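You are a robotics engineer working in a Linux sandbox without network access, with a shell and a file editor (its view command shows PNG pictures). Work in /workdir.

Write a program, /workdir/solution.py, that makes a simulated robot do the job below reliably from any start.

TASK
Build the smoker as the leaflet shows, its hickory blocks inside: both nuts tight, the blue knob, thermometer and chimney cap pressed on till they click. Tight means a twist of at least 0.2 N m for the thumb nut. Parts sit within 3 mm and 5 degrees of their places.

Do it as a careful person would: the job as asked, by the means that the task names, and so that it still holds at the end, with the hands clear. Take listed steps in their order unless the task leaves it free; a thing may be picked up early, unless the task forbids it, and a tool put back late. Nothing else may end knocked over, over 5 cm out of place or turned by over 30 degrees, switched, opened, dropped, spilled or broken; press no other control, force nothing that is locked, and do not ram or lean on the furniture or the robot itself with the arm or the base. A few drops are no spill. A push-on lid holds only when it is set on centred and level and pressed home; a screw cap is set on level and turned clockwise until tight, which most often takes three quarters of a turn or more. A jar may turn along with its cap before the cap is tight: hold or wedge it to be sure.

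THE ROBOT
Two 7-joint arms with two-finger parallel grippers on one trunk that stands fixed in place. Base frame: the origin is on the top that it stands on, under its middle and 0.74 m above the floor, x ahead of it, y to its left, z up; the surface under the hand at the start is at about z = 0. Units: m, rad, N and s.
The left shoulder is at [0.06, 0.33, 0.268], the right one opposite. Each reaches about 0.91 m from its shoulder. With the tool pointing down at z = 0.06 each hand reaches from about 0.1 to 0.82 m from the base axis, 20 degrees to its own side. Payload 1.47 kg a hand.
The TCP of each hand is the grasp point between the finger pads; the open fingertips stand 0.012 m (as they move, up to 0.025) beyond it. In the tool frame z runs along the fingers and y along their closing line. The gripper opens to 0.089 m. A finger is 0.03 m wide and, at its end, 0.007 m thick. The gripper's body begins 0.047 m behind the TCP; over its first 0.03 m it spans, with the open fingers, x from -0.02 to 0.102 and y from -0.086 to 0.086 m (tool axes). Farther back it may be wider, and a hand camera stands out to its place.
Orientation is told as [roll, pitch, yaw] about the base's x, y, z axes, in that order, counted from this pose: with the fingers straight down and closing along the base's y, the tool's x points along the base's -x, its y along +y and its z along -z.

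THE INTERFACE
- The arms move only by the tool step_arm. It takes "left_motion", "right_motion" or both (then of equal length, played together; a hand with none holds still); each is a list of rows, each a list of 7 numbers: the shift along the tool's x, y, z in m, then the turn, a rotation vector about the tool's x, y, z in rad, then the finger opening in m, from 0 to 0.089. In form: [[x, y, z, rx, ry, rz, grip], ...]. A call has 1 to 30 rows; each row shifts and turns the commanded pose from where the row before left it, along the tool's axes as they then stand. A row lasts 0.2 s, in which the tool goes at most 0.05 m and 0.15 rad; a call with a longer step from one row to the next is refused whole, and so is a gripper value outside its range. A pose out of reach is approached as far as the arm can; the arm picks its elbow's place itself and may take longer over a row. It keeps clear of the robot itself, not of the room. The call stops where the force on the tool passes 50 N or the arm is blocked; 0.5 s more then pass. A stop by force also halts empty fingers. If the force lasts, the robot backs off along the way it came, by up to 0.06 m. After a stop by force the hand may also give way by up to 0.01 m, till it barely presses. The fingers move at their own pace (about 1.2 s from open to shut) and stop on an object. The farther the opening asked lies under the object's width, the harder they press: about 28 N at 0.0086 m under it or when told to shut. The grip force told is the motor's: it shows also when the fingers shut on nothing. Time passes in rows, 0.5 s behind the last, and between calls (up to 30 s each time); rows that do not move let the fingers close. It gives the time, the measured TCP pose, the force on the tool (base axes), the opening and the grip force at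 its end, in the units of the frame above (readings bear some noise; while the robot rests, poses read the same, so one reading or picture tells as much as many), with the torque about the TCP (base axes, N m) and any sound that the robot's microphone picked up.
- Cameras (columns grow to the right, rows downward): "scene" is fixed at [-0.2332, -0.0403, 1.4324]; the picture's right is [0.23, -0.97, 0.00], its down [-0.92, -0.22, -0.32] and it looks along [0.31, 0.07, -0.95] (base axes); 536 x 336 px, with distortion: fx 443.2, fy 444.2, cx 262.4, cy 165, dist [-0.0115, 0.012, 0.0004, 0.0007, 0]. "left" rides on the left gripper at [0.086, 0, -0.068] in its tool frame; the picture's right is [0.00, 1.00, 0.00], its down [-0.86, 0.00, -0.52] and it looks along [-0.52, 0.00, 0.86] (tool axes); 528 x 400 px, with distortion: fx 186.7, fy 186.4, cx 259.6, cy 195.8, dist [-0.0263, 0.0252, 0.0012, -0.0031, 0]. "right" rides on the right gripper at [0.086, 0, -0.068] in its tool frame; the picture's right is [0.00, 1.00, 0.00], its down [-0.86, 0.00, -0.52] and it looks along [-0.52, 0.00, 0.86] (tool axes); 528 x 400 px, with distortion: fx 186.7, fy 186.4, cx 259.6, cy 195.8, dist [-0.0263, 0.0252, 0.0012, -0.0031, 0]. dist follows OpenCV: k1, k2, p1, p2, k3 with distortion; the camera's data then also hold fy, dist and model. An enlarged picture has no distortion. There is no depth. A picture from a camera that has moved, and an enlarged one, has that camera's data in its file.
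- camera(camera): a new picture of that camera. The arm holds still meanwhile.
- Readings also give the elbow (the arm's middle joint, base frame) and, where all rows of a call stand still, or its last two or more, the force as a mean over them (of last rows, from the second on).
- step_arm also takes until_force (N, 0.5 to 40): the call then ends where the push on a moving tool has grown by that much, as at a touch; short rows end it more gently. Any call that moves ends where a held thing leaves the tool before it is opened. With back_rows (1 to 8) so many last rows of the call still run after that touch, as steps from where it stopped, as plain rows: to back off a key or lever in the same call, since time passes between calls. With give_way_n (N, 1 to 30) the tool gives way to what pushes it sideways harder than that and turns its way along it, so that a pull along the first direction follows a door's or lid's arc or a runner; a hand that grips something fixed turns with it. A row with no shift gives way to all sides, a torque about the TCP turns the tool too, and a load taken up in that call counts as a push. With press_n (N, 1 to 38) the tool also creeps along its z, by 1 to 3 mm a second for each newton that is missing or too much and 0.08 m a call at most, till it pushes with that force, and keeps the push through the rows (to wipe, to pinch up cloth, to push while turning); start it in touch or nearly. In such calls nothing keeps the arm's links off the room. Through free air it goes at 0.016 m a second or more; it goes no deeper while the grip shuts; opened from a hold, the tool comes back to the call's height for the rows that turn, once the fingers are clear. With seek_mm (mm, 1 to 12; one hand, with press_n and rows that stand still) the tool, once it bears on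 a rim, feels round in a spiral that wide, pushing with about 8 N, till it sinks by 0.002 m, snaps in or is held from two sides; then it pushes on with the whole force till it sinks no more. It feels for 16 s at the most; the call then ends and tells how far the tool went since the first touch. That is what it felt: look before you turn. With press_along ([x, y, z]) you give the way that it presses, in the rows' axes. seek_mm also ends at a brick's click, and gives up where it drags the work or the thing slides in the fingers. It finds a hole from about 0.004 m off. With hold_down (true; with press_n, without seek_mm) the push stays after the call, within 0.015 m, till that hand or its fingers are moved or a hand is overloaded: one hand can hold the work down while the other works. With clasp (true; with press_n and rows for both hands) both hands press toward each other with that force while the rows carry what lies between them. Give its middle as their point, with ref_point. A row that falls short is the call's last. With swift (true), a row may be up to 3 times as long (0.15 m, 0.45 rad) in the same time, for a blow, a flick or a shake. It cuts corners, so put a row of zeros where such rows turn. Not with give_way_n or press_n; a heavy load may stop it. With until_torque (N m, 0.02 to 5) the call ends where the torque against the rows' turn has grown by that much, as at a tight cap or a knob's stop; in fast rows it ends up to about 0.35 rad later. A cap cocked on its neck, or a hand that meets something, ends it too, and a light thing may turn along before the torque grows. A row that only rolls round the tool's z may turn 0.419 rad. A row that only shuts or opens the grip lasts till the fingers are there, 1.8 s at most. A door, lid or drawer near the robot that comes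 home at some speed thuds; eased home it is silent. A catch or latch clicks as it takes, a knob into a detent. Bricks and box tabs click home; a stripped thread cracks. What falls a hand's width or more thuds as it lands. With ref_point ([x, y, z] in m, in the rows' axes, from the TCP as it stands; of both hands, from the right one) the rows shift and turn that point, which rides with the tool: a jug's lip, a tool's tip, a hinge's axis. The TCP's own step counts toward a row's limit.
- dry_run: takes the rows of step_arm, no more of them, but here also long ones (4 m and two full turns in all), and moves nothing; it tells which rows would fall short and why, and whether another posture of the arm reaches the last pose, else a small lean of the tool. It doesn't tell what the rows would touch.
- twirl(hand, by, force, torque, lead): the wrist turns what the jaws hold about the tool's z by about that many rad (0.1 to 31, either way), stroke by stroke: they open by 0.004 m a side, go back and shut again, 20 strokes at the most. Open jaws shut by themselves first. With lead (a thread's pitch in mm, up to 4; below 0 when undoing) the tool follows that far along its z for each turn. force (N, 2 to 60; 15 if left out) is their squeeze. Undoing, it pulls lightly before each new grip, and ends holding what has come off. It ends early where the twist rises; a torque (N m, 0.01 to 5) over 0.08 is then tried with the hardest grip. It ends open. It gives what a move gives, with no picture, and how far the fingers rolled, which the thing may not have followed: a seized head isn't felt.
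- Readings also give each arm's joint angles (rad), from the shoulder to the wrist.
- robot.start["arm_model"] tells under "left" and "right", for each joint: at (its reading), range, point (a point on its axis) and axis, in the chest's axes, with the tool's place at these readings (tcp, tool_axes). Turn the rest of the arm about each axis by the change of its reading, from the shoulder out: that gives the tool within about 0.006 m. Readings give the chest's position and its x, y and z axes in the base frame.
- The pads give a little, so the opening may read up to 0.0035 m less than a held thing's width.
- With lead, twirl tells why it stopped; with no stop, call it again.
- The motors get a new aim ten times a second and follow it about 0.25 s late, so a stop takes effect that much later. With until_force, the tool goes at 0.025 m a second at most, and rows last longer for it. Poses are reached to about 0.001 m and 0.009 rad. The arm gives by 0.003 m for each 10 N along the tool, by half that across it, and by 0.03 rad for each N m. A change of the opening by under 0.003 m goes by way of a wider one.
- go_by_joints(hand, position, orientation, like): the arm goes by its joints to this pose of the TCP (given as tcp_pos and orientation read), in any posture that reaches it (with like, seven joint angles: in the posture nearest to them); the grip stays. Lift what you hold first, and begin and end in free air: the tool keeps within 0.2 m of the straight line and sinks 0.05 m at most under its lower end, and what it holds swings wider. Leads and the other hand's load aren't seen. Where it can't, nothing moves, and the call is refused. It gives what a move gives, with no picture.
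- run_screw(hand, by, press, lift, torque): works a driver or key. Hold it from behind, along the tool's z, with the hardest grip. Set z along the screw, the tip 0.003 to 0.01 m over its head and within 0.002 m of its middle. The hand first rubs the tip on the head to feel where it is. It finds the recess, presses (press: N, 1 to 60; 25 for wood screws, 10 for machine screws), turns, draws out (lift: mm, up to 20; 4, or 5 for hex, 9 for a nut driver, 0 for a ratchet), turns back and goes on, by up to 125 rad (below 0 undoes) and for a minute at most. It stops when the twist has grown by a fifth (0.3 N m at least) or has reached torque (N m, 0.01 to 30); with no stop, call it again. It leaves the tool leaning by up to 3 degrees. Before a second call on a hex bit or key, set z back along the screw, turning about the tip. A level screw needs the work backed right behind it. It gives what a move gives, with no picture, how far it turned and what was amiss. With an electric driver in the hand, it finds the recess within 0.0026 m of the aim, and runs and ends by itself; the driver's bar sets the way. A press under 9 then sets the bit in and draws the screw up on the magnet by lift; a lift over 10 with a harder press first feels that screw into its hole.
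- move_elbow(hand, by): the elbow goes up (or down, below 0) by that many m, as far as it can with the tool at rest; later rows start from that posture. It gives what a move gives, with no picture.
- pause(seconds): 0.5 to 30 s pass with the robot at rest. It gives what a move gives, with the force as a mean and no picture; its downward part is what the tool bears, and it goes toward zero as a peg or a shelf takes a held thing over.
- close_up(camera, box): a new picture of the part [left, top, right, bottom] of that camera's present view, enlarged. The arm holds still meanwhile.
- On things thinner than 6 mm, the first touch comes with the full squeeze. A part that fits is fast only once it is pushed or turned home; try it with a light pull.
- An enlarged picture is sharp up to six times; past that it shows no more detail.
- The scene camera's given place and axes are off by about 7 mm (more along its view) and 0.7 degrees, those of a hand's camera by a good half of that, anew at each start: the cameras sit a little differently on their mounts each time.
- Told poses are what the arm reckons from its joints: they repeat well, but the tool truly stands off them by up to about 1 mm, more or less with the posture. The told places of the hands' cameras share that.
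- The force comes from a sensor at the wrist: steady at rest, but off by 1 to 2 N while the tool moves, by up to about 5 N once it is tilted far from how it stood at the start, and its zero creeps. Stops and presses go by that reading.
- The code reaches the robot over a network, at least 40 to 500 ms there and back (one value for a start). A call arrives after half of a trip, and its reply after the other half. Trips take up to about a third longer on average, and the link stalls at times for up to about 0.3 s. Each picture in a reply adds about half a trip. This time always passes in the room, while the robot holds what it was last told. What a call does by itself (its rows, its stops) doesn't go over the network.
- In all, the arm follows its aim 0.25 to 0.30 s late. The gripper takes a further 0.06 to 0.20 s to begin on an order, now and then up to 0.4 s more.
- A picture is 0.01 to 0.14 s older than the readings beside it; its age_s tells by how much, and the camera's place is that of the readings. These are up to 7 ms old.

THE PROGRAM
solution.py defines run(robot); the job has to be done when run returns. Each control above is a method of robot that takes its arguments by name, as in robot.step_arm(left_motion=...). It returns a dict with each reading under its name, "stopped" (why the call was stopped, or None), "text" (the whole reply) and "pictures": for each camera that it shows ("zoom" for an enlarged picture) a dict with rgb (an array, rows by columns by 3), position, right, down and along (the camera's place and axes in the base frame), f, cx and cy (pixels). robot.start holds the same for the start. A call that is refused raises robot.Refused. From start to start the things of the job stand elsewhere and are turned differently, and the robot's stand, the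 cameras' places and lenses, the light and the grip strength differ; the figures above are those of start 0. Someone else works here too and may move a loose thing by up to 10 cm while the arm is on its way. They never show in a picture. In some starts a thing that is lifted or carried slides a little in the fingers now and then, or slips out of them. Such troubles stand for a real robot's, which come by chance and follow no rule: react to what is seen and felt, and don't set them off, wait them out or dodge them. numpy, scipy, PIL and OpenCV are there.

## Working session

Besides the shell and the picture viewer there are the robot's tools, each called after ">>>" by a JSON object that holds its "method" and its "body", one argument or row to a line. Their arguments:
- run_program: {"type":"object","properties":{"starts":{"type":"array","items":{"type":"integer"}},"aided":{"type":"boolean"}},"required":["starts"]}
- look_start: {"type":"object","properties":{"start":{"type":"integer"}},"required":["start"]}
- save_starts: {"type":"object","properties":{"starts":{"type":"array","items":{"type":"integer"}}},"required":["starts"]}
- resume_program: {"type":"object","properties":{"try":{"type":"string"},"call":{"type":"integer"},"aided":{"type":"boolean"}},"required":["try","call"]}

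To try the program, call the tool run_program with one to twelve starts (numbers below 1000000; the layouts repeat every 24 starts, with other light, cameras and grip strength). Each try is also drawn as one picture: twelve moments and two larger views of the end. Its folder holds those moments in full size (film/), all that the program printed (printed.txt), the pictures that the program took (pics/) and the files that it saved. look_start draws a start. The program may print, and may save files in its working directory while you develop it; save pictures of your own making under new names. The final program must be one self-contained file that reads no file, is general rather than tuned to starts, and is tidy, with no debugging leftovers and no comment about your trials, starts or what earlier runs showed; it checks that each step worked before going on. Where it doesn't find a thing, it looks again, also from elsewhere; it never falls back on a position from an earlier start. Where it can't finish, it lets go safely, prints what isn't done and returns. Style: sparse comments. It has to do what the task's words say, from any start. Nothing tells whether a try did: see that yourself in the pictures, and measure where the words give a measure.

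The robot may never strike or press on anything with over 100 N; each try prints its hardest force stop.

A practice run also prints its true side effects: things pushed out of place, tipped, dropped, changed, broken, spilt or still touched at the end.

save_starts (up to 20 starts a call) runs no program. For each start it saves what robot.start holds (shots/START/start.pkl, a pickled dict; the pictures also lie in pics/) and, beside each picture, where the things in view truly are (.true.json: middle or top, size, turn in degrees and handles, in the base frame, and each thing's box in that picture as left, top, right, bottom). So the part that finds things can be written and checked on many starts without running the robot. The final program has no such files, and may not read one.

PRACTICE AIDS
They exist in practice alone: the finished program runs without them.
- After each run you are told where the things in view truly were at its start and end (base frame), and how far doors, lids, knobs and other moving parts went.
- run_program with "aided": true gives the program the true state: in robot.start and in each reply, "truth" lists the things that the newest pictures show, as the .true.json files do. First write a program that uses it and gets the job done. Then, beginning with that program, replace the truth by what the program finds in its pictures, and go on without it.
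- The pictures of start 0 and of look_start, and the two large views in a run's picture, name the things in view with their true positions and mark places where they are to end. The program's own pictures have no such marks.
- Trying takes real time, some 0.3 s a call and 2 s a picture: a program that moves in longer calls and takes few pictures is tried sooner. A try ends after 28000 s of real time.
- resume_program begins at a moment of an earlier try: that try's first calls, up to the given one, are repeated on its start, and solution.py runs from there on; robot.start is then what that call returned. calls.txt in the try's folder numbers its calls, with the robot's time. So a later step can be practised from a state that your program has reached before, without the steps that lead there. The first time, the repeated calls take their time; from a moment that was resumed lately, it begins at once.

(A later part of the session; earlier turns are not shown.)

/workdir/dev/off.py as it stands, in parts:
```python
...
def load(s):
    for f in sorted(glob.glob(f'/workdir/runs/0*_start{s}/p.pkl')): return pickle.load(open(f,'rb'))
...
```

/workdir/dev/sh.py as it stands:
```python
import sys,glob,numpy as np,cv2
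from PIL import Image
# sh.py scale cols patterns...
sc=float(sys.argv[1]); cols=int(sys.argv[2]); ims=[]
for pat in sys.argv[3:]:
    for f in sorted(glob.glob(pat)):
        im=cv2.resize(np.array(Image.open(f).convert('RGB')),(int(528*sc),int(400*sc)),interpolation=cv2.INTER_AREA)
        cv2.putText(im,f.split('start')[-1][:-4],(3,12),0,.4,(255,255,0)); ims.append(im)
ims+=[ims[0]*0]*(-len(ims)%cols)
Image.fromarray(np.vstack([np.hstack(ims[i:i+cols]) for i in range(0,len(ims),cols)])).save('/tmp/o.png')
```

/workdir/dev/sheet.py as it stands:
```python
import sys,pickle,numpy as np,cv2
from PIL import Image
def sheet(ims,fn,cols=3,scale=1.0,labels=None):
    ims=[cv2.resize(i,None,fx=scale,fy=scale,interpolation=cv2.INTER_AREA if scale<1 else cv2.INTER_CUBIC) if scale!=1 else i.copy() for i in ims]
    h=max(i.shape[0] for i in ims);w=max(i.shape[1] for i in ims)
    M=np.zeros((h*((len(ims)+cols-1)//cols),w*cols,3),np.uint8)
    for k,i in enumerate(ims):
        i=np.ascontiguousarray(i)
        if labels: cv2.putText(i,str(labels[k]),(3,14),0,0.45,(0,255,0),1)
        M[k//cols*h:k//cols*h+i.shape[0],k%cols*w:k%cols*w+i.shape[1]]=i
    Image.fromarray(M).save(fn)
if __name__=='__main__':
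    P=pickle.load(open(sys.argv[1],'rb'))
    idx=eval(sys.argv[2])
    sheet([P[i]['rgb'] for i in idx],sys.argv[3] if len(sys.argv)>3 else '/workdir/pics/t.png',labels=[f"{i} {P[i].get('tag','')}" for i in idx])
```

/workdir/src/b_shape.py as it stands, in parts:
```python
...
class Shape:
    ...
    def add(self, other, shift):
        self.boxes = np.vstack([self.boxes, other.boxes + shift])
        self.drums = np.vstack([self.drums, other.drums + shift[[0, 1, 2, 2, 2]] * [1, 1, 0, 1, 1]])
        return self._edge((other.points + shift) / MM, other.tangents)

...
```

```bash
cd /workdir && ls runs/017_start2 | grep -v fit; cat runs/017_start2/printed.txt | head -50; grep NOTE runs/017_start*/log.txt; dev/lg 017_start5 7 8 220; dev/lg 017_start5 11 19 220
```

```text
calls.txt
film
film.png
first.pkl
log.txt
pics
printed.txt
solution.py
state00.pkl
state01.pkl
state02.pkl
state03.pkl
state04.pkl
state05.pkl
state06.pkl
state07.pkl
state08.pkl
state09.pkl
state10.pkl
state11.pkl
state12.pkl
state13.pkl
state14.pkl
state15.pkl
state16.pkl
state17.pkl
state18.pkl
survey.pkl
 STEP 7
 PLAN drip pan [0.514, -0.075] left lean 0 w 0.004 direct 0.084 0.18
 fit036_measure_drip_pan [-0.3 -0.2 0. 0. -0. -2.9] sup 0.677 col 0.048
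 gripped 0.0 [-0.4 0.5 0.2] [ 0.4 0.5 -0.5 2. 3. -1.6]
 fit037_grasp_drip_pan [ 1.1 0.2 0. 0. 0. -7. ] sup 0.147 col 1.611
 free [ 0.9 -0.4 -1.1 -14.1 15.1 -4.1]
 lifted 0.0 [-0.6 0. 0.2]
 fit038_load_drip_pan [-0.1 -1. -0. 0. -0. 6.6] sup 0.39 col 3.026
 free [ -1.1 -0.8 0.2 -104.6 2.6 -3.1]
 fit039_smoker_body [ 0.58 0.64 -0.13 -0. -0. -0.29] sup 0.767 col 0.451
 whole 0.753
 touch [ -0. -0.4 -12.6 -2.4 1. 0.4] [-0.9 -0.2 -0.3] []
 fit040_measure_drip_pan [ -0.6 -1.9 -0.9 -16.1 -17.6 -6.9] sup 0.349 col 1.557
 placed [ -0.6 -2.3 -13.6 -18.4 -16.7 -6.5]
 STEP 8
 STEP 11
 PLAN spacer [0.279, -0.159] left lean 0 w 0.018 direct 0.0 1.975
 fit056_measure_spacer [ 0.2 -0.2 0. 0. 0. 60. ] sup 0.792 col 0.295
 gripped 16.8 [-0.5 0.1 0.2] [-0.3 0.2 0.2 -2. -1. 3.8]
 fit057_grasp_spacer [ 0.7 -0.31 0. -0. 0. -0. ] sup 0.826 col 0.044
 free [-0.8 -0.1 0.6 -5.7 2.3 -0. ]
 lifted 16.8 [-0.7 0. -0.4]
 fit058_load_spacer [ 0.3 0.14 0. -0. -0. 0. ] sup 0.783 col 0.221
 free [ -0.9 -0.2 0.8 -12.2 1.7 -0. ]
 fit059_smoker_lid [-2.4 0.4 -3.1 -0. 0. 6. ] sup 0.381 col 0.128
 whole 0.381
 touch [-0.3 0.2 -5.4 -1.7 -2.2 0.9] [-0.9 0. 0.7] [': F']
 fit060_measure_spacer [-1.6 0.8 1.1 28.1 -9.3 75.6] sup 0.887 col inf
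 placed [ -1.9 1. -4.4 26.3 -11.4 76.5]
 STEP 12
 PLAN spacer [0.226, 0.223] right lean 0 w 0.018 direct 1.54 1.976
 fit061_measure_spacer [ -0.6 -0.4 0. 0. -0. -17.4] sup 0.769 col 0.085
 gripped 16.8 [-0.1 0.7 -0.5] [-0.5 0.4 0.4 2. -4. -2.4]
 fit062_grasp_spacer [ 0.42 0.66 0. 0. 0. -0. ] sup 0.837 col 0.107
 free [-1. 0.2 0.9 7.6 1.8 0. ]
 lifted 16.8 [-0.3 1. -1.2]
 fit063_load_spacer [ 0.35 0.37 0. 0. -0. -0. ] sup 0.779 col 0.739
 free [-0.6 0.3 0.6 17.5 -2.3 -0. ]
 fit064_smoker_lid [ 1.6 -0.4 -2.8 -0. 0. -5.7] sup 0.372 col 0.194
 whole 0.352
 touch [-0.9 1.8 28.3 -0.2 4.4 0.2] [ 0.1 1.1 -0.8] [': F']
 fit065_measure_spacer [ 3. -4.5 -0.2 -1.5 7.4 -2.2] sup 0.164 col 7.786
 placed [ 2. -2.7 28.1 -1.7 11.7 -1.9]
 STEP 13
 PLAN bar [0.258, -0.33] left lean 0 w 0.022 direct 1.801 0.064
 fit066_measure_bar [ 0.18 -0.33 0. 0. -0. 0.6 ] sup 0.759 col 0.048
 gripped 22.1 [-0.8 0.4 0.4] [ 0.22 -0.21 0.32 0. 0. -0.27]
 fit067_grasp_bar [ 0.3 -0.9 0. -0. -0. 3. ] sup 0.693 col 0.222
 free [-0.9 0.1 1.1 10.6 2.4 0. ]
 lifted 22.1 [-1. 0.5 0.1]
 fit068_load_bar [-1.1 0.2 -0. 0. 0. 2.1] sup 0.79 col 0.019
 free [ 0.4 0.2 -0.6 11.9 -1.2 2.1]
 fit069_smoker_lid [-0.2 -0.7 -3.1 0. -0. 6.4] sup 0.638 col 0.189
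 whole 0.594
 touch [-0.1 -1. 26.8 -1.4 -3.9 -1.4] [-0.6 -0.4 1.2] [': F']
 fit070_measure_bar [ -4.8 -1.3 1.2 1.7 12.2 -14.6] sup 0.295 col 5.412
 placed [ -4.9 -2.3 28. 0.3 8.2 -16. ]
 STEP 14
 PLAN nut [0.177, -0.036] left lean 0 w 0.026 direct 0.058 2.113
 fit071_measure_nut [ 0.1 0. -0. -0. 0. 81.5] sup 0.797 col 0.064
 gripped 25.9 [-0.8 0.1 0.8] [-0.23 0. 0.16 0. -0. 0.01]
 fit072_grasp_nut [-0.09 -0.87 -0. 0. 0. -0. ] sup 0.81 col 0.099
 free [ 0.2 0.2 -0.3 12.8 6.5 0. ]
 lifted 25.9 [-1. 0.1 -0.4]
 fit073_load_nut [-0.45 0.4 -0. 0. 0. -0. ] sup 0.823 col 0.094
 free [ 0.7 0.3 -0.8 14.9 5.9 0. ]
 fit074_smoker_lid [ 0.1 0.5 -0. -0. -0. 5.1] sup 0.428 col 0.131
 whole 0.372
 touch [-0.2 -0.8 14.7 -1.8 -2.4 -1.5] [-1.4 -0.2 1.3] [': F']
 twirl [ 0.5 -0.6 12.2 4.2 -6.2 1042.8] [-0.9 -0.1 0.2] ['fingers rolled: 2.094', 'strokes: 2', 'stopped: the grip shut on nothing']
 fit075_measure_nut [-0.1 3.1 1.1 2. -0.7 -8.2] sup 0.319 col 3.885
 placed [ -2.3 0.8 13.3 6.4 -5.8 1034.7]
 STEP 15
 PLAN nut [0.438, 0.162] left lean 0 w 0.026 direct 0.004 1.615
 fit076_measure_nut [ 0.1 -0.8 -0. 0. -0. -66.1] sup 0.785 col 0.008
 gripped 25.9 [-0.9 -0.2 0.7] [ 0.2 0.3 0.1 4. -2. -2.5]
 fit077_grasp_nut [ 0.04 -0.63 -0. 0. 0. -0. ] sup 0.814 col 0.005
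 free [ 0.1 0.2 -0.2 13.7 6. -0. ]
 lifted 25.9 [-0.7 -0.3 0.6]
 fit078_load_nut [-0.2 0.03 -0. 0. 0. -0. ] sup 0.834 col 0.14
 free [ 0.5 0.2 -0.6 12.5 6. -0. ]
 fit079_smoker_lid [ -0.2 0.3 -1. -0. 0. -10.2] sup 0.453 col 0.159
 whole 0.415
 touch [-0.6 -1. 15.1 -0.9 0.2 -0.3] [-1. -0.2 0.8] [': F']
 twirl [ 0.2 -0.6 12.1 -3.5 -0.5 1042.2] [-1.4 0. 0.6] ['fingers rolled: 2.094', 'strokes: 2', 'stopped: the grip shut on nothing']
 fit080_measure_nut [ 3.7 4.7 0. -2.7 1.4 0.9] sup 0.268 col 0.937
 placed [ -2. 4.9 12.1 -6.7 -0.7 1043.1]
 STEP 16
 PLAN thermometer [0.158, -0.256] right lean -20 w 0.038 direct 1.71 0.876
 fit081_measure_thermometer [ 0. 0.4 0. 0. -0. 49.5] sup 0.607 col 0.054
 gripped 37.6 [0.8 0.5 0.2] [-0.5 0.1 -0.2 -1.3 2.1 4.8]
 fit082_grasp_thermometer [ 0.04 0.41 0. 0. -0. 0. ] sup 0.697 col 0.066
 free [ -0.5 -0.2 0.6 -29.3 -5.3 -0. ]
 lifted 37.6 [ 0.8 0.4 -0.9]
 fit083_load_thermometer [1.27 0.1 0. 0. 0. 0. ] sup 0.666 col 0.166
 free [-1.4 -0.1 1. -6.7 -4. 0. ]
 fit084_smoker_lid [ 1.4 0.9 -0.8 -0. -0. 2.1] sup 0.444 col 0.163
 whole 0.353
 touch [-0.1 2.1 30.8 0.3 -1.1 3.5] [ 0.7 1.1 -1. ] [': F']
 seek [-3.8 1.1 22. 6.6 -8.4 0.3] [0.6 1.5 0.7] ['the right tool went since the first touch: [-0.0013, 0.0028, -0.0084]', ': it sank and bears again, or is held from two sides; the commanded pose is now the measured one'
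 press 10 [-3.6 0.3 13.2 4.7 -8.4 -0.4] [0.1 1.6 1.1] []
 press 18 [-5.9 1.2 8. 9.4 -4.6 -1.9] [-2.3 -2.5 18.9] []
 press 26 [-5.5 1.4 4. 9.3 -8.7 -3.7] [-2.3 -4. 21.2] []
 press 34 [-5.5 1.3 -0.5 1.9 -8.3 -0.5] [ -3.8 -10.1 35.6] []
 fit085_measure_thermometer [ 2.5 -0.1 -0.8 -3.2 7.3 148.4] sup 0.398 col 0.03
 placed [ -3. 1.2 -1.3 -1.9 -1.1 147.9]
 STEP 17
 PLAN pipe [0.453, 0.056] left lean 0 w 0.029 direct 0.011 0.017
 fit086_measure_pipe [ 0. -0.2 -0. 0. -0. 60.1] sup 0.785 col 0.011
 gripped 28.5 [-1.5 -0.2 0.3] [ 0.2 0.3 0.1 2. -0. -3.2]
 fit087_grasp_pipe [ 0.04 -0.12 0. 0. 0. -0. ] sup 0.772 col 0.375
 free [-0.1 0.1 0.1 4.8 0.8 0. ]
 lifted 28.5 [-1.6 0. -0.5]
 fit088_load_pipe [-0.16 0.5 -0. 0. -0. 0. ] sup 0.806 col 9.471
 free [ 0.2 0.2 -0.1 5.8 -0.9 0. ]
 fit089_smoker_lid [-1.5 -2.4 -2.7 0. 0. 23.9] sup 0.293 col 0.087
 whole 0.302
 touch [-1.6 -0.4 3.9 -2.1 3.4 -4. ] [ 0.1 -1. -0.1] [': F']
 fit090_measure_pipe [ -1.9 1. 1.9 5.9 12.6 -115.7] sup 0.466 col 0.683
 placed [ -3.5 0.7 5.8 3.7 15.8 -119.7]
 STEP 18
 PLAN cap [0.125, 0.158] right lean 0 w 0.042 direct 2.056 0.094
 CRASH Traceback (most recent call last):
 File "solution.py", line 1276, in run
 try: plain_run(robot)
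 ~~~~~~~~~^^^^^^^
 File "solution.py", line 1213, in run
 job.mount(step)
 ~~~~~~~~~^^^^^^
 File "solution.py", line 1191, in mount
 self.pick(carry, thing)
 ~~~~~~~~~^^^^^^^^^^^^^^
 File "solution.py", line 1126, in pick
 self.travel(arm, backed(thing.T @ carry.tool, 0.07))
 ~~~~~~~~~~~^^^^^^^^^^^^^^^^^^^^^^^^^^^^^^^^^^^^^^^^^
 File "solution.py", line 982, in travel
 self.went(arm, arm.hop(T))
 ~~~~~~~^^^
 File "solution.py", line 745, in hop
.tolist(), orientation=angles.tolist(),
 ~~~~~~~~~~~~~~~~~~~~~~~^^^^^^^^^^^^^^^^^^^^^^^^^^^^^^^^^^^^^^^^^^^^^^^^^^^^^^^^^^^^^^^^^^^^^^^^^
 like=posture.tolist()))
 ^^^^^^^^^^^^^^^^^^^^^^
 File "solution.py", line 1230, in f
 = r.get('time_s', DEV['t'])
 ~~~~~~~~~~~~^^
)
Refused: it found no way there; nothing moved
```

```bash
cd /workdir && dev/lg 017_start5 0 11 160 | grep -v free | cut -c1-150; python3 dev/sh.py 0.6 3 'runs/017_start5/fit055*.jpg' 'runs/017_start5/fit059*.jpg' 'runs/017_start5/fit064*.jpg' 'runs/017_start5/fit065*.jpg' 'runs/017_start5/fit069*.jpg' 'runs/017_start5/fit070*.jpg'
```

```text
 STEP 0
 PLAN knob [0.355, -0.319] right lean 0 w 0.026 direct 0.002 2.042
 fit001_measure_knob [ -0.3 -0.3 0. -0. 0. -182.2] sup 0.621 col 0.086
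 gripped 25.6 [ 0.1 0.6 -0.2] [-0.27 -0.38 0.07 2. -0. -0.09]
 fit002_grasp_knob [ 0.24 -0.12 -0. -0. -0. 0. ] sup 0.798 col 0.009
 lifted 25.6 [-0.3 0.5 -0.3]
 fit003_load_knob [-0.48 0.49 -0. -0. -0. -0. ] sup 0.742 col 0.016
 fit004_smoker_firebox [-0.74 0.25 0.39 -0. 0. 0.16] sup 0.689 col 0.247
 whole 0.689
 touch [ 0.34 0.16 0.09 -1.02 -1.64 1.81] [0. 0.5 0.3] ['heard: snap', ': F']
 fit005_measure_knob [ -0.1 0.4 -0.2 6.4 12.3 -29.7] sup 0.771 col 0.081
 placed [ 0.2 0.5 -0.1 5.4 10.6 -27.9]
 STEP 1
 PLAN wood pan [0.441, -0.071] left lean -10 w 0.054 direct 3.404 2.182
 fit006_measure_wood_pan [ 0.49 0.01 -0. 0. 0. -0.04] sup 0.764 col 0.055
 gripped 54.1 [-0.3 0.5 0.8] [ 0. 0.2 -0.1 -2.1 1.5 -0.7]
 fit007_grasp_wood_pan [ 0.2 -0.7 0. 0. -0. 3.6] sup 0.773 col 0.119
 lifted 54.1 [-0.6 0. -1.1]
 fit008_load_wood_pan [-0.28 0.02 0. 0. -0. 0.61] sup 0.786 col 0.285
 fit009_smoker_firebox [ 1.24 0.06 -0.26 -0. -0. 1.77] sup 0.719 col 0.287
 whole 0.72
 touch [ 0. 0.5 0.2 4.1 -1.1 -1.3] [-0.3 0.9 0.9] [': F']
 fit010_measure_wood_pan [-0.02 -0.27 -0.49 0.26 0.37 -1.03] sup 0.8 col 0.042
 placed [-0. 0.2 -0.3 4.4 -0.7 -2.3]
 STEP 2
 PLAN block [0.359, -0.123] right lean 0 w 0.044 direct 0.03 2.153
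 fit011_measure_block [ 0.2 -0.4 -0. 0. 0. -13.1] sup 0.657 col 0.009
 gripped 44.0 [-0.4 0.6 0. ] [-0.3 0.3 -0.3 0. 2. -3.6]
 fit012_grasp_block [ 0.5 0.7 -0. 0. -0. 9.6] sup 0.727 col 0.093
 lifted 44.0 [-0.3 0.6 -1.2]
 fit013_load_block [ 1.2 -0. -0. -0. 0. -9.7] sup 0.844 col 2.872
 fit014_smoker_wood_pan [-0.9 -0.7 1.1 0. -0. -2.1] sup 0.688 col 0.049
 whole 0.601
 touch [ 0.4 0.1 -1.6 3.6 -0.8 2.8] [-0.6 0.5 0. ] [': F']
 fit015_measure_block [ 0. 0.1 -0.8 -2.5 -1. 1.8] sup 0.88 col 3.11
 placed [ 0.4 0.3 -2.4 1.1 -1.8 4.6]
 STEP 3
 PLAN block [0.265, 0.167] right lean 0 w 0.044 direct 0.001 2.156
 fit016_measure_block [-0.5 -0.6 0. 0. 0. 2.5] sup 0.674 col 0.013
 gripped 44.0 [-0.3 0.5 -0.2] [-0.7 0.5 -0.7 -0. 3. 3.2]
 fit017_grasp_block [ 0.6 0.9 -0. -0. -0. 4.5] sup 0.71 col 0.285
 lifted 44.0 [-0.2 0.6 -0.9]
 fit018_load_block [ 0.9 0.3 -0. -0. -0. -10.5] sup 0.819 col 4.539
 fit019_smoker_wood_pan [-0.36 0.16 -0.3 0. -0. 0.63] sup 0.709 col 1.664
 whole 0.682
 touch [ 0.81 0.7 -0.57 -1.46 -0.7 -0.37] [-0.4 0.7 0. ] [': F']
 fit020_measure_block [ 0.1 0.2 -1.4 -7.5 -4.6 -3.3] sup 0.868 col 2.951
 placed [ 0.9 0.9 -2. -9. -5.3 -3.7]
 STEP 4
 PLAN block [0.131, 0.05] left lean 0 w 0.044 direct 0.006 2.161
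 fit021_measure_block [ 0.3 -0.5 -0. -0. -0. 8.3] sup 0.693 col 0.005
 gripped 44.0 [-0.4 0.3 0.2] [-0.2 -0.1 -0.5 2. 2. -2.9]
 fit022_grasp_block [ 0.7 -1. 0. 0. -0. 3.6] sup 0.723 col 0.293
 lifted 44.0 [-0.4 0.4 -0.2]
 fit023_load_block [ 0.7 0.08 -0. 0. -0. -0.86] sup 0.703 col 0.61
 fit024_smoker_wood_pan [ 0.87 0.47 -0.67 -0. 0. 0.4 ] sup 0.812 col 0.458
 whole 0.699
 touch [-0.1 -0.2 9.2 1.3 -2.8 1. ] [-0.5 0.4 -0.3] [': F']
 fit025_measure_block [-1.7 1.1 2.3 -7.1 7.8 39.2] sup 0.617 col 1.529
 placed [-1.8 0.9 11.5 -5.9 4.9 40.2]
 STEP 5
 PLAN block [0.262, -0.227] left lean 0 w 0.044 direct 0.971 2.157
 fit026_measure_block [ 0.8 -0.4 -0. -0. 0. 15.5] sup 0.651 col 0.006
 gripped 44.0 [-0.1 0.1 0. ] [ 0.3 0.4 -0.1 3. -0. -1.5]
 fit027_grasp_block [ 0.6 -0.4 -0. 0. 0. -3.9] sup 0.715 col 0.099
 lifted 44.0 [-0.3 0.1 -0.1]
 fit028_load_block [ 0.26 -0.38 0. 0. 0. -0.85] sup 0.671 col 0.522
 fit029_smoker_wood_pan [-0.01 -0.09 0.04 -0. 0. 1.58] sup 0.633 col 0.476
 whole 0.662
 touch [-0.2 -0.4 0.5 0.6 2.7 1.1] [-0.3 0.1 0.8] [': F']
 fit030_measure_block [-1. 0. -0.4 0.4 4.3 6.4] sup 0.844 col 1.963
 placed [-1.2 -0.4 0.1 1. 7. 7.5]
 STEP 6
 PLAN body [0.552, -0.24] right lean 0 w 0.003 direct 0.002 0.074
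 fit031_measure_body [-0. -0.2 0. -0. 0. 2.2] sup 0.721 col 0.037
 gripped 2.9 [-1.1 0.6 2.7] [-0.5 0.1 0. -3. -2. 1.4]
 fit032_grasp_body [-0.1 -0.1 0. -0. 0. -3.9] sup 0.607 col 0.103
 lifted 3.2 [-0.2 0.4 -3.4]
 fit033_load_body [ 0.2 0.9 -0. 0. 0. 2.5] sup 0.491 col 0.227
 fit034_smoker_firebox [-0.57 -0.72 -0.25 0. -0. -1.95] sup 0.587 col 0.516
 whole 0.523
 touch [-0.2 0.9 1.9 -1.2 2.9 2.2] [-0.1 0.1 -2.6] [': F']
 fit035_measure_body [ 0.6 -0.2 -1.5 9.5 -0.8 2.1] sup 0.769 col 0.292
 placed [0.5 0.7 0.3 8.2 2.2 4.3]
 STEP 7
 PLAN drip pan [0.514, -0.075] left lean 0 w 0.004 direct 0.084 0.18
 fit036_measure_drip_pan [-0.3 -0.2 0. 0. -0. -2.9] sup 0.677 col 0.048
 gripped 0.0 [-0.4 0.5 0.2] [ 0.4 0.5 -0.5 2. 3. -1.6]
 fit037_grasp_drip_pan [ 1.1 0.2 0. 0. 0. -7. ] sup 0.147 col 1.611
 lifted 0.0 [-0.6 0. 0.2]
 fit038_load_drip_pan [-0.1 -1. -0. 0. -0. 6.6] sup 0.39 col 3.026
 fit039_smoker_body [ 0.58 0.64 -0.13 -0. -0. -0.29] sup 0.767 col 0.451
 whole 0.753
 touch [ -0. -0.4 -12.6 -2.4 1. 0.4] [-0.9 -0.2 -0.3] []
 fit040_measure_drip_pan [ -0.6 -1.9 -0.9 -16.1 -17.6 -6.9] sup 0.349 col 1.557
 placed [ -0.6 -2.3 -13.6 -18.4 -16.7 -6.5]
 STEP 8
 PLAN grate [0.479, 0.278] left lean 0 w 0.004 direct 0.001 0.082
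 fit041_measure_grate [ 0.32 0.94 0. 0. -0. 0.12] sup 0.619 col 0.013
 gripped 4.0 [-0.8 0.1 0. ] [ 0.29 0.01 0.27 0. -2. 1.09]
 fit042_grasp_grate [ 0.82 -0.71 0. 0. -0. -1.6 ] sup 0.748 col 0.027
 lifted 4.0 [-1. 0.4 -0.3]
 fit043_load_grate [-0.1 -0. 0. -0. -0. -2.4] sup 0.65 col 0.324
 fit044_smoker_body [-0.2 -0.61 0.68 -0. -0. -0.01] sup 0.715 col 0.071
 whole 0.548
 touch [0.2 0.2 0.3 1.7 3. 1.4] [-1.1 0.3 0.1] [': F']
 fit045_measure_grate [-0.9 0.1 -0.8 15.9 6.7 0.1] sup 0.788 col 0.013
 placed [-0.6 0.3 -0.5 17.7 9.7 1.4]
 STEP 9
 PLAN grate [0.475, 0.412] left lean 0 w 0.004 direct 1.099 0.096
 fit046_measure_grate [ 0.6 1.3 0. -0. 0. 3.4] sup 0.615 col 0.209
 gripped 4.0 [-0.6 0.5 0.3] [ 0.2 0.2 -0.2 -2. -2. 3. ]
 fit047_grasp_grate [ 0.57 -0.49 0. -0. 0. -1.89] sup 0.714 col 0.046
 lifted 4.0 [-0.6 0.4 -0.6]
 fit048_load_grate [-0. 0.1 0. 0. -0. -3.5] sup 0.671 col 0.242
 fit049_smoker_body [-1. 0.1 0.3 0. -0. -2.1] sup 0.515 col 0.815
 whole 0.438
 touch [ 0.2 0. 0.3 3.3 -1.2 1.4] [-0.7 0.3 -0.3] [': F']
 fit050_measure_grate [-0.3 0.4 -1. 13.8 5.8 -0.3] sup 0.753 col 0.053
 placed [-0.1 0.4 -0.8 17.1 4.6 1.1]
 STEP 10
 PLAN lid [0.254, 0.355] left lean -10 w 0.078 direct 1.035 0.203
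 fit051_measure_lid [ 0.66 -0.37 0. 0. 0. -1.04] sup 0.61 col 0.03
 gripped 78.1 [-1.2 0. 0.6] [-0.85 0.23 -0.06 1.76 1.53 -1.35]
 fit052_grasp_lid [ 0.55 0.29 0. 0. -0. 0.31] sup 0.529 col 0.028
 lifted 78.1 [-0.9 0.2 -2.2]
 fit053_load_lid [ 0.4 -0.4 -0. -0. -0. 7.7] sup 0.293 col 1.505
 fit054_smoker_body [ 1.72 -0.22 -0.98 -0. -0. 0.98] sup 0.82 col 1.354
 whole 0.477
 touch [-0.2 1. 15.2 5.8 1. 0.7] [-0.8 0.2 -2.6] [': F']
 fit055_measure_lid [ 0.2 -1.4 -2.8 40.3 -7.3 -13.3] sup 0.331 col 0.077
 placed [ -0. -0.3 12.5 46. -6.2 -12.6]
 STEP 11
```

View /tmp/o.png

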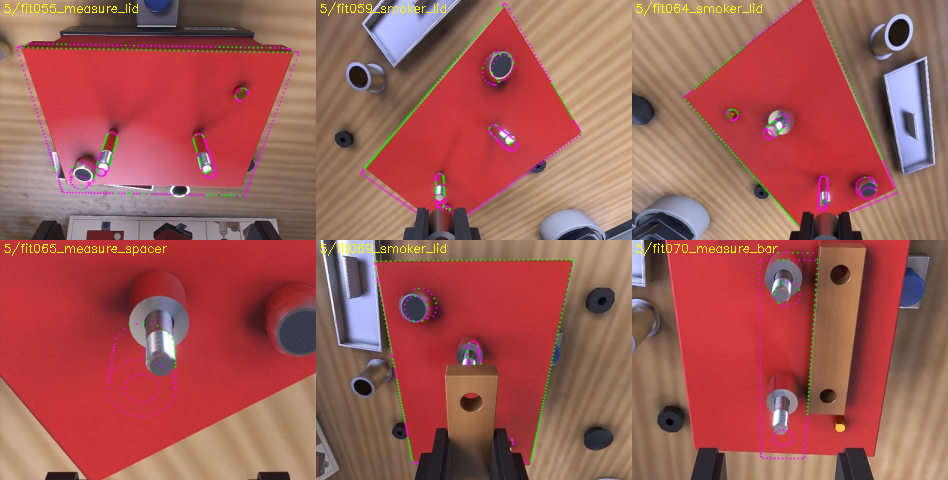

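```bash
cd /workdir && python3 dev/sh.py 0.8 3 'runs/017_start5/fit052*.jpg' 'runs/017_start5/fit053*.jpg' 'runs/017_start5/fit054*.jpg' 'runs/017_start2/fit052*.jpg' 'runs/017_start2/fit053*.jpg' 'runs/017_start2/fit054*.jpg' 'runs/017_start5/fit022*.jpg' 'runs/017_start5/fit023*.jpg' 'runs/017_start5/fit025*.jpg'
```

```text
(no output)
```

View /tmp/o.png

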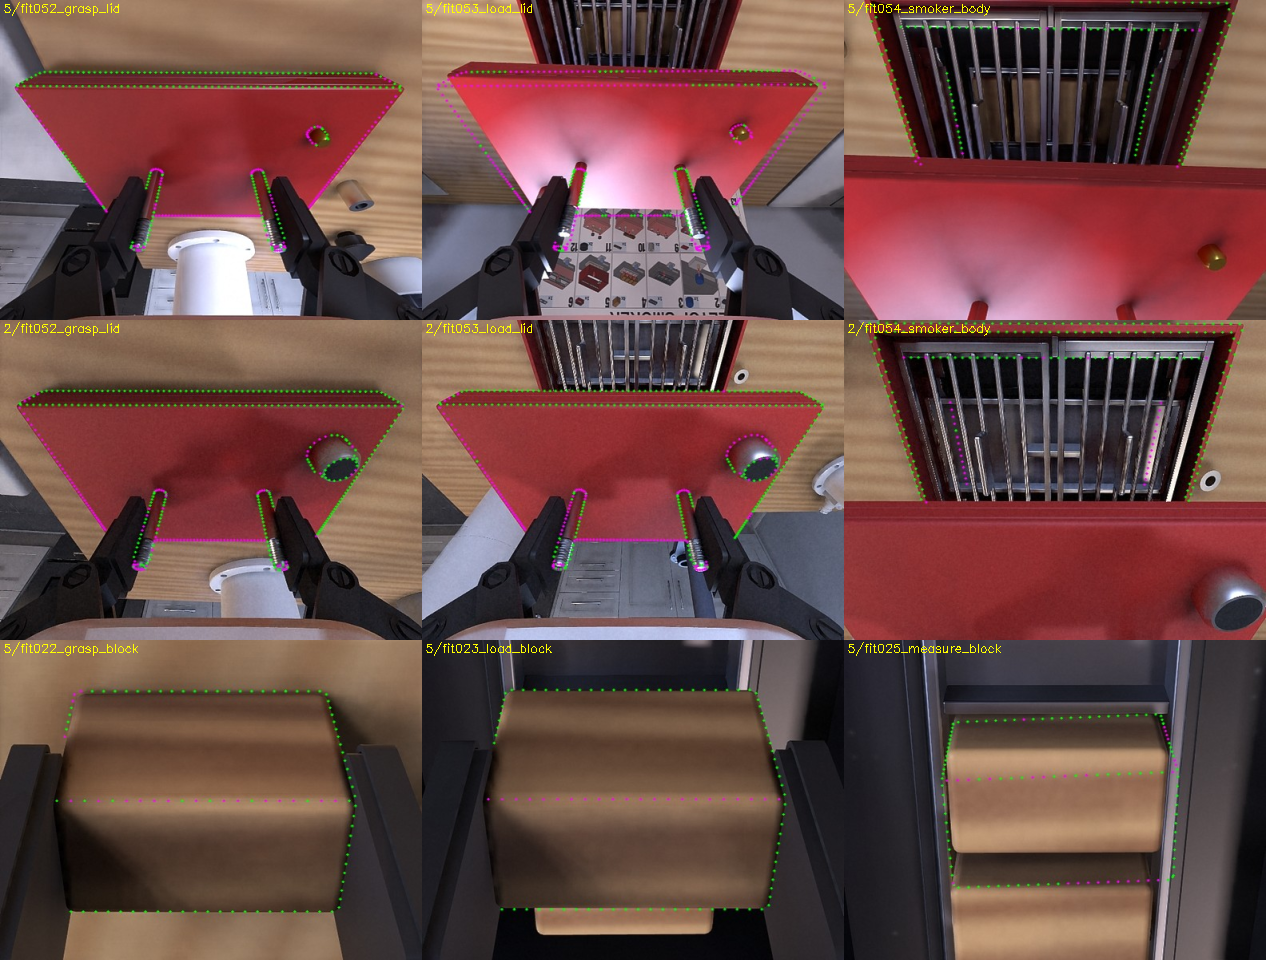

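```bash
cd /workdir && ls shots | head -3; ls shots/0/pics; python3 -c "
import json,glob
d=json.load(open(glob.glob('shots/0/pics/*scene.true.json')[0]))
for t in (d if isinstance(d,list) else d.get('things',d)):
    print({k:v for k,v in t.items() if k not in ('box',)} if isinstance(t,dict) else t)
" | cut -c1-230; cat dev/env.py | head -60
```

```text
0
1
10
000_left.json
000_left.png
000_left.true.json
000_right.json
000_right.png
000_right.true.json
000_scene.json
000_scene.png
000_scene.true.json
{'name': 'smoker firebox', 'centre': [0.288, 0.025, 0.024], 'size': [0.18, 0.168, 0.047], 'yaw': -90.0, 'tilt': 0, 'foot_top_z': [0.0, 0.047]}
{'name': 'wood pan', 'centre': [0.419, -0.105, 0.009], 'size': [0.124, 0.054, 0.018], 'yaw': -94.0, 'tilt': 0, 'foot_top_z': [0.0, 0.018]}
{'name': 'hickory block', 'centre': [0.281, 0.172, 0.014], 'size': [0.024, 0.044, 0.028], 'yaw': 176.0, 'tilt': 0, 'foot_top_z': [0.0, 0.028]}
{'name': 'hickory block', 'centre': [0.24, -0.163, 0.014], 'size': [0.024, 0.044, 0.028], 'yaw': -173.0, 'tilt': 0, 'foot_top_z': [0.0, 0.028]}
{'name': 'hickory block', 'centre': [0.086, -0.135, 0.014], 'size': [0.024, 0.044, 0.028], 'yaw': 155.0, 'tilt': 0, 'foot_top_z': [0.0, 0.028]}
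{'name': 'hickory block', 'centre': [0.468, 0.096, 0.014], 'size': [0.024, 0.044, 0.028], 'yaw': -44.0, 'tilt': 0, 'foot_top_z': [0.0, 0.028]}
{'name': 'smoker body', 'centre': [0.355, -0.289, 0.035], 'size': [0.172, 0.117, 0.07], 'yaw': 12.0, 'tilt': 0, 'foot_top_z': [0.0, 0.07]}
{'name': 'drip pan', 'centre': [0.513, -0.075, 0.015], 'size': [0.162, 0.056, 0.029], 'yaw': -90.0, 'tilt': 0, 'foot_top_z': [0.0, 0.029]}
{'name': 'half grate', 'centre': [0.437, 0.366, 0.012], 'size': [0.08, 0.108, 0.024], 'yaw': -178.0, 'tilt': 0, 'foot_top_z': [0.0, 0.024]}
{'name': 'half grate', 'centre': [0.463, 0.228, 0.012], 'size': [0.08, 0.108, 0.024], 'yaw': -38.0, 'tilt': 0, 'foot_top_z': [0.0, 0.024]}
{'name': 'smoker lid', 'centre': [0.282, 0.332, 0.033], 'size': [0.18, 0.125, 0.065], 'yaw': -97.0, 'tilt': 0, 'foot_top_z': [0.0, 0.065]}
{'name': 'handle spacer', 'centre': [0.083, 0.226, 0.01], 'size': [0.018, 0.018, 0.02], 'yaw': 60.0, 'tilt': 0, 'foot_top_z': [0.0, 0.02]}
{'name': 'wooden handle bar', 'centre': [0.623, -0.21, 0.006], 'size': [0.096, 0.022, 0.012], 'yaw': 131.0, 'tilt': 0, 'foot_top_z': [0.0, 0.012]}
{'name': 'chimney pipe', 'centre': [0.419, 0.013, 0.028], 'size': [0.036, 0.036, 0.055], 'yaw': -25.0, 'tilt': 0, 'foot_top_z': [0.0, 0.055]}
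{'name': 'thumb nut', 'centre': [0.544, 0.339, 0.008], 'size': [0.027, 0.027, 0.015], 'yaw': -179.0, 'tilt': 0, 'foot_top_z': [0.0, 0.015]}
{'name': 'thumb nut', 'centre': [0.556, 0.398, 0.008], 'size': [0.027, 0.027, 0.015], 'yaw': -68.0, 'tilt': 0, 'foot_top_z': [0.0, 0.015]}
import glob,sys,pickle,time
from PIL import Image
for _f in sorted(glob.glob('/workdir/src/*.py'))+['/workdir/dev/hooks.py']: exec(compile(open(_f).read(),_f,'exec'))
_g=open('/workdir/dev/geo.py').read()
exec(_g[_g.index('def joint'):])
def unpack(d):
    bl=[]
    for b,dr,T in d['blinds']:
        s=Shape(); s.boxes,s.drums=b,dr; bl.append((s,T))
    return View(dict(rgb=d['rgb'],f=d['f'][0],fy=d['f'][1],cx=d['centre'][0]+.5,cy=d['centre'][1]+.5),d['T'],bl,d['wood'])
KINDS={k.name:k for k in KIT}
def tile(rows,f='/tmp/o.png'):
    rows=[np.hstack(r) for r in rows if len(r)]; w=max(r.shape[1] for r in rows)
    Image.fromarray(np.vstack([np.pad(r,((0,0),(0,w-r.shape[1]),(0,0))) for r in rows])).save(f)
```

```bash
cd /workdir && python3 -c "
import json,glob
S={}
for f in glob.glob('shots/*/pics/*.true.json'):
    d=json.load(open(f))
    for t in (d if isinstance(d,list) else d.get('things',d)):
        S.setdefault(t['name'],set()).add((tuple(t.get('size',())),tuple(t.get('foot_top_z',()))))
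for k,v in S.items(): print(k,list(v)[:4])
" | cut -c1-230; ls runs; sed -n '/def joint/,$p' dev/geo.py | head -70
```

```text
smoker firebox [((0.18, 0.168, 0.047), (0.0, 0.047))]
wood pan [((0.124, 0.054, 0.018), (0.0, 0.018))]
hickory block [((0.024, 0.044, 0.028), (0.0, 0.028))]
smoker body [((0.172, 0.117, 0.07), (0.0, 0.07))]
drip pan [((0.162, 0.056, 0.029), (0.0, 0.029))]
half grate [((0.08, 0.108, 0.024), (0.0, 0.024))]
smoker lid [((0.18, 0.125, 0.065), (0.0, 0.065))]
handle spacer [((0.018, 0.018, 0.02), (0.0, 0.02))]
wooden handle bar [((0.096, 0.022, 0.012), (0.0, 0.012))]
chimney pipe [((0.036, 0.036, 0.055), (0.0, 0.055))]
thumb nut [((0.027, 0.027, 0.015), (0.0, 0.015))]
chimney cap [((0.042, 0.042, 0.03), (0.0, 0.03))]
003_start0
004_start0
005_start0
006_start0
007_start0
008_start24
008_start25
008_start26
009_start26
010_start27
010_start28
010_start29
010_start30
010_start31
010_start32
010_start33
010_start34
010_start35
010_start36
010_start37
011_start38
011_start39
011_start40
011_start41
011_start42
011_start43
011_start44
011_start45
011_start46
011_start47
012_start0
013_start0
014_start0
015_start0
016_start0
016_start2
016_start5
017_start2
017_start5
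def joint(make,x0,sig,views,blurs=(1.5,1,0.6,0.4,0.25,0.15,0.15),verbose=True):
    """make(x)->(items[(shape,T)], camera poses)"""
    x=np.array(x0,float);sig=np.array(sig,float)
    for blur in blurs:
        items,cams=make(x)
        for v,c in zip(views,cams): v.T=c
        tr=[]
        for k,(s,T) in enumerate(items):
            for j,v in enumerate(views):
                for t in trace([v],s,T,4*blur*MM):
                    t.idx=None; t.k=k;t.j=j; tr.append(t)
        def allp(s,T,v):
            h=s.hides; s.hides=lambda p,e: np.zeros(len(p),bool); r=s.edges_from(apply(inv(T),v.T[:3,3]))[0]; s.hides=h; return r
        def pred(x):
            items,cams=make(x); out=[]
            for v,c in zip(views,cams): v.T=c
            for t in tr:
                s,T=items[t.k]; A=allp(s,T,t.view)
                idx=np.argmin(norm(t.points[:,None]-A[None]),1)
                out.append((t.view.project(apply(T,A[idx]))[0]*t.normals).sum(1))
            return np.concatenate(out)
        p0=pred(x); J=np.stack([(pred(x+np.eye(len(x))[i]*1e-3)-p0)/1e-3 for i in range(len(x))],1)
        K=max(t.places.shape[1] for t in tr)
        pl=np.vstack([np.pad(t.places,((0,0),(0,K-t.places.shape[1]))) for t in tr]);W=np.vstack([np.pad(t.weights,((0,0),(0,K-t.places.shape[1]))) for t in tr]);sc=np.concatenate([t.scale for t in tr]);sg=np.maximum(blur*MM*sc,0.7)
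        d=np.zeros(len(x))
        for it in range(15):
            off=pl-(p0+J@d)[:,None]; near=W*np.exp(-.5*(off/sg[:,None])**2); r=(near*off).sum(1)/(near.sum(1)+1e-9); n=near.max(1); w=n/(n+.15)/sg**2
            H=J.T@(J*w[:,None])+np.diag(sig**-2.); d+=np.linalg.solve(H,J.T@(w*r)-(x+d-x0)*sig**-2.)
        x=x+d
    pred(x)
    if verbose: print('support %.3f rms mm %.3f'%(n.mean(),np.sqrt((n*(r/sc*1000)**2).sum()/n.sum())))
    return x,np.sqrt(np.diag(np.linalg.inv(H)))
def ortho(v,T,z,sx,sy,res=0.25):
    xs=np.arange(-sx/2,sx/2,res);ys=np.arange(sy/2,-sy/2,-res)
    G=np.stack([*np.meshgrid(xs,ys),np.full((len(ys),len(xs)),z)],-1)*MM
    im=cv2.remap(v.rgb,v.project(apply(T,G))[0].astype(np.float32),None,cv2.INTER_CUBIC)
    return im
import json,glob
from PIL import Image
def loadpics(run,pat='*_zoom'):
    out=[]
    for f in sorted(glob.glob(f'/workdir/runs/{run}/pics/{pat}.json')):
        p={k:(np.array(v) if isinstance(v,list) else v) for k,v in json.load(open(f)).items()}; p['rgb']=np.array(Image.open(f[:-4]+'png').convert('RGB')); p['file']=f; out.append(p)
    return out
def grid(im,sx,sy,res,cx,cy,step=10):
    im=im.copy()
    for u in range(int(np.ceil((cx-sx/2)/step))*step,int(cx+sx/2),step):
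        x=int((u-cx+sx/2)/res)
        if u%(2*step)==0: cv2.putText(im,str(u),(x-8,10),0,.35,(255,255,0))
        for z in range(int(np.ceil((cy-sy/2)/step))*step,int(cy+sy/2),step):
            y=int((cy+sy/2-z)/res); cv2.circle(im,(x,y),0,(255,0,0),2 if u%(2*step)==0 and z%(2*step)==0 else 1)
            if z%(2*step)==0: cv2.putText(im,str(z),(0,y+4),0,.35,(255,255,0))
    return im
def gam(im,g=0.6): return (255*(im/255)**g).astype(np.uint8)
```

```bash
cd /workdir && python3 dev/sh.py 0.7 4 'runs/017_start2/fit*_load_knob.jpg' 'runs/017_start2/fit058_load_spacer.jpg' 'runs/017_start2/fit074_load_nut.jpg' 'runs/017_start2/fit*_load_thermometer.jpg' 'runs/017_start2/fit*_load_pipe.jpg' 'runs/017_start2/fit*_load_cap.jpg' 'runs/017_start2/fit*_load_bar.jpg' 'runs/017_start2/fit013*.jpg' 'runs/017_start2/fit099*.jpg' 'runs/017_start2/fit094*.jpg' 'runs/017_start2/fit075*.jpg' 'runs/017_start2/fit065*.jpg'
```

```text
(no output)
```

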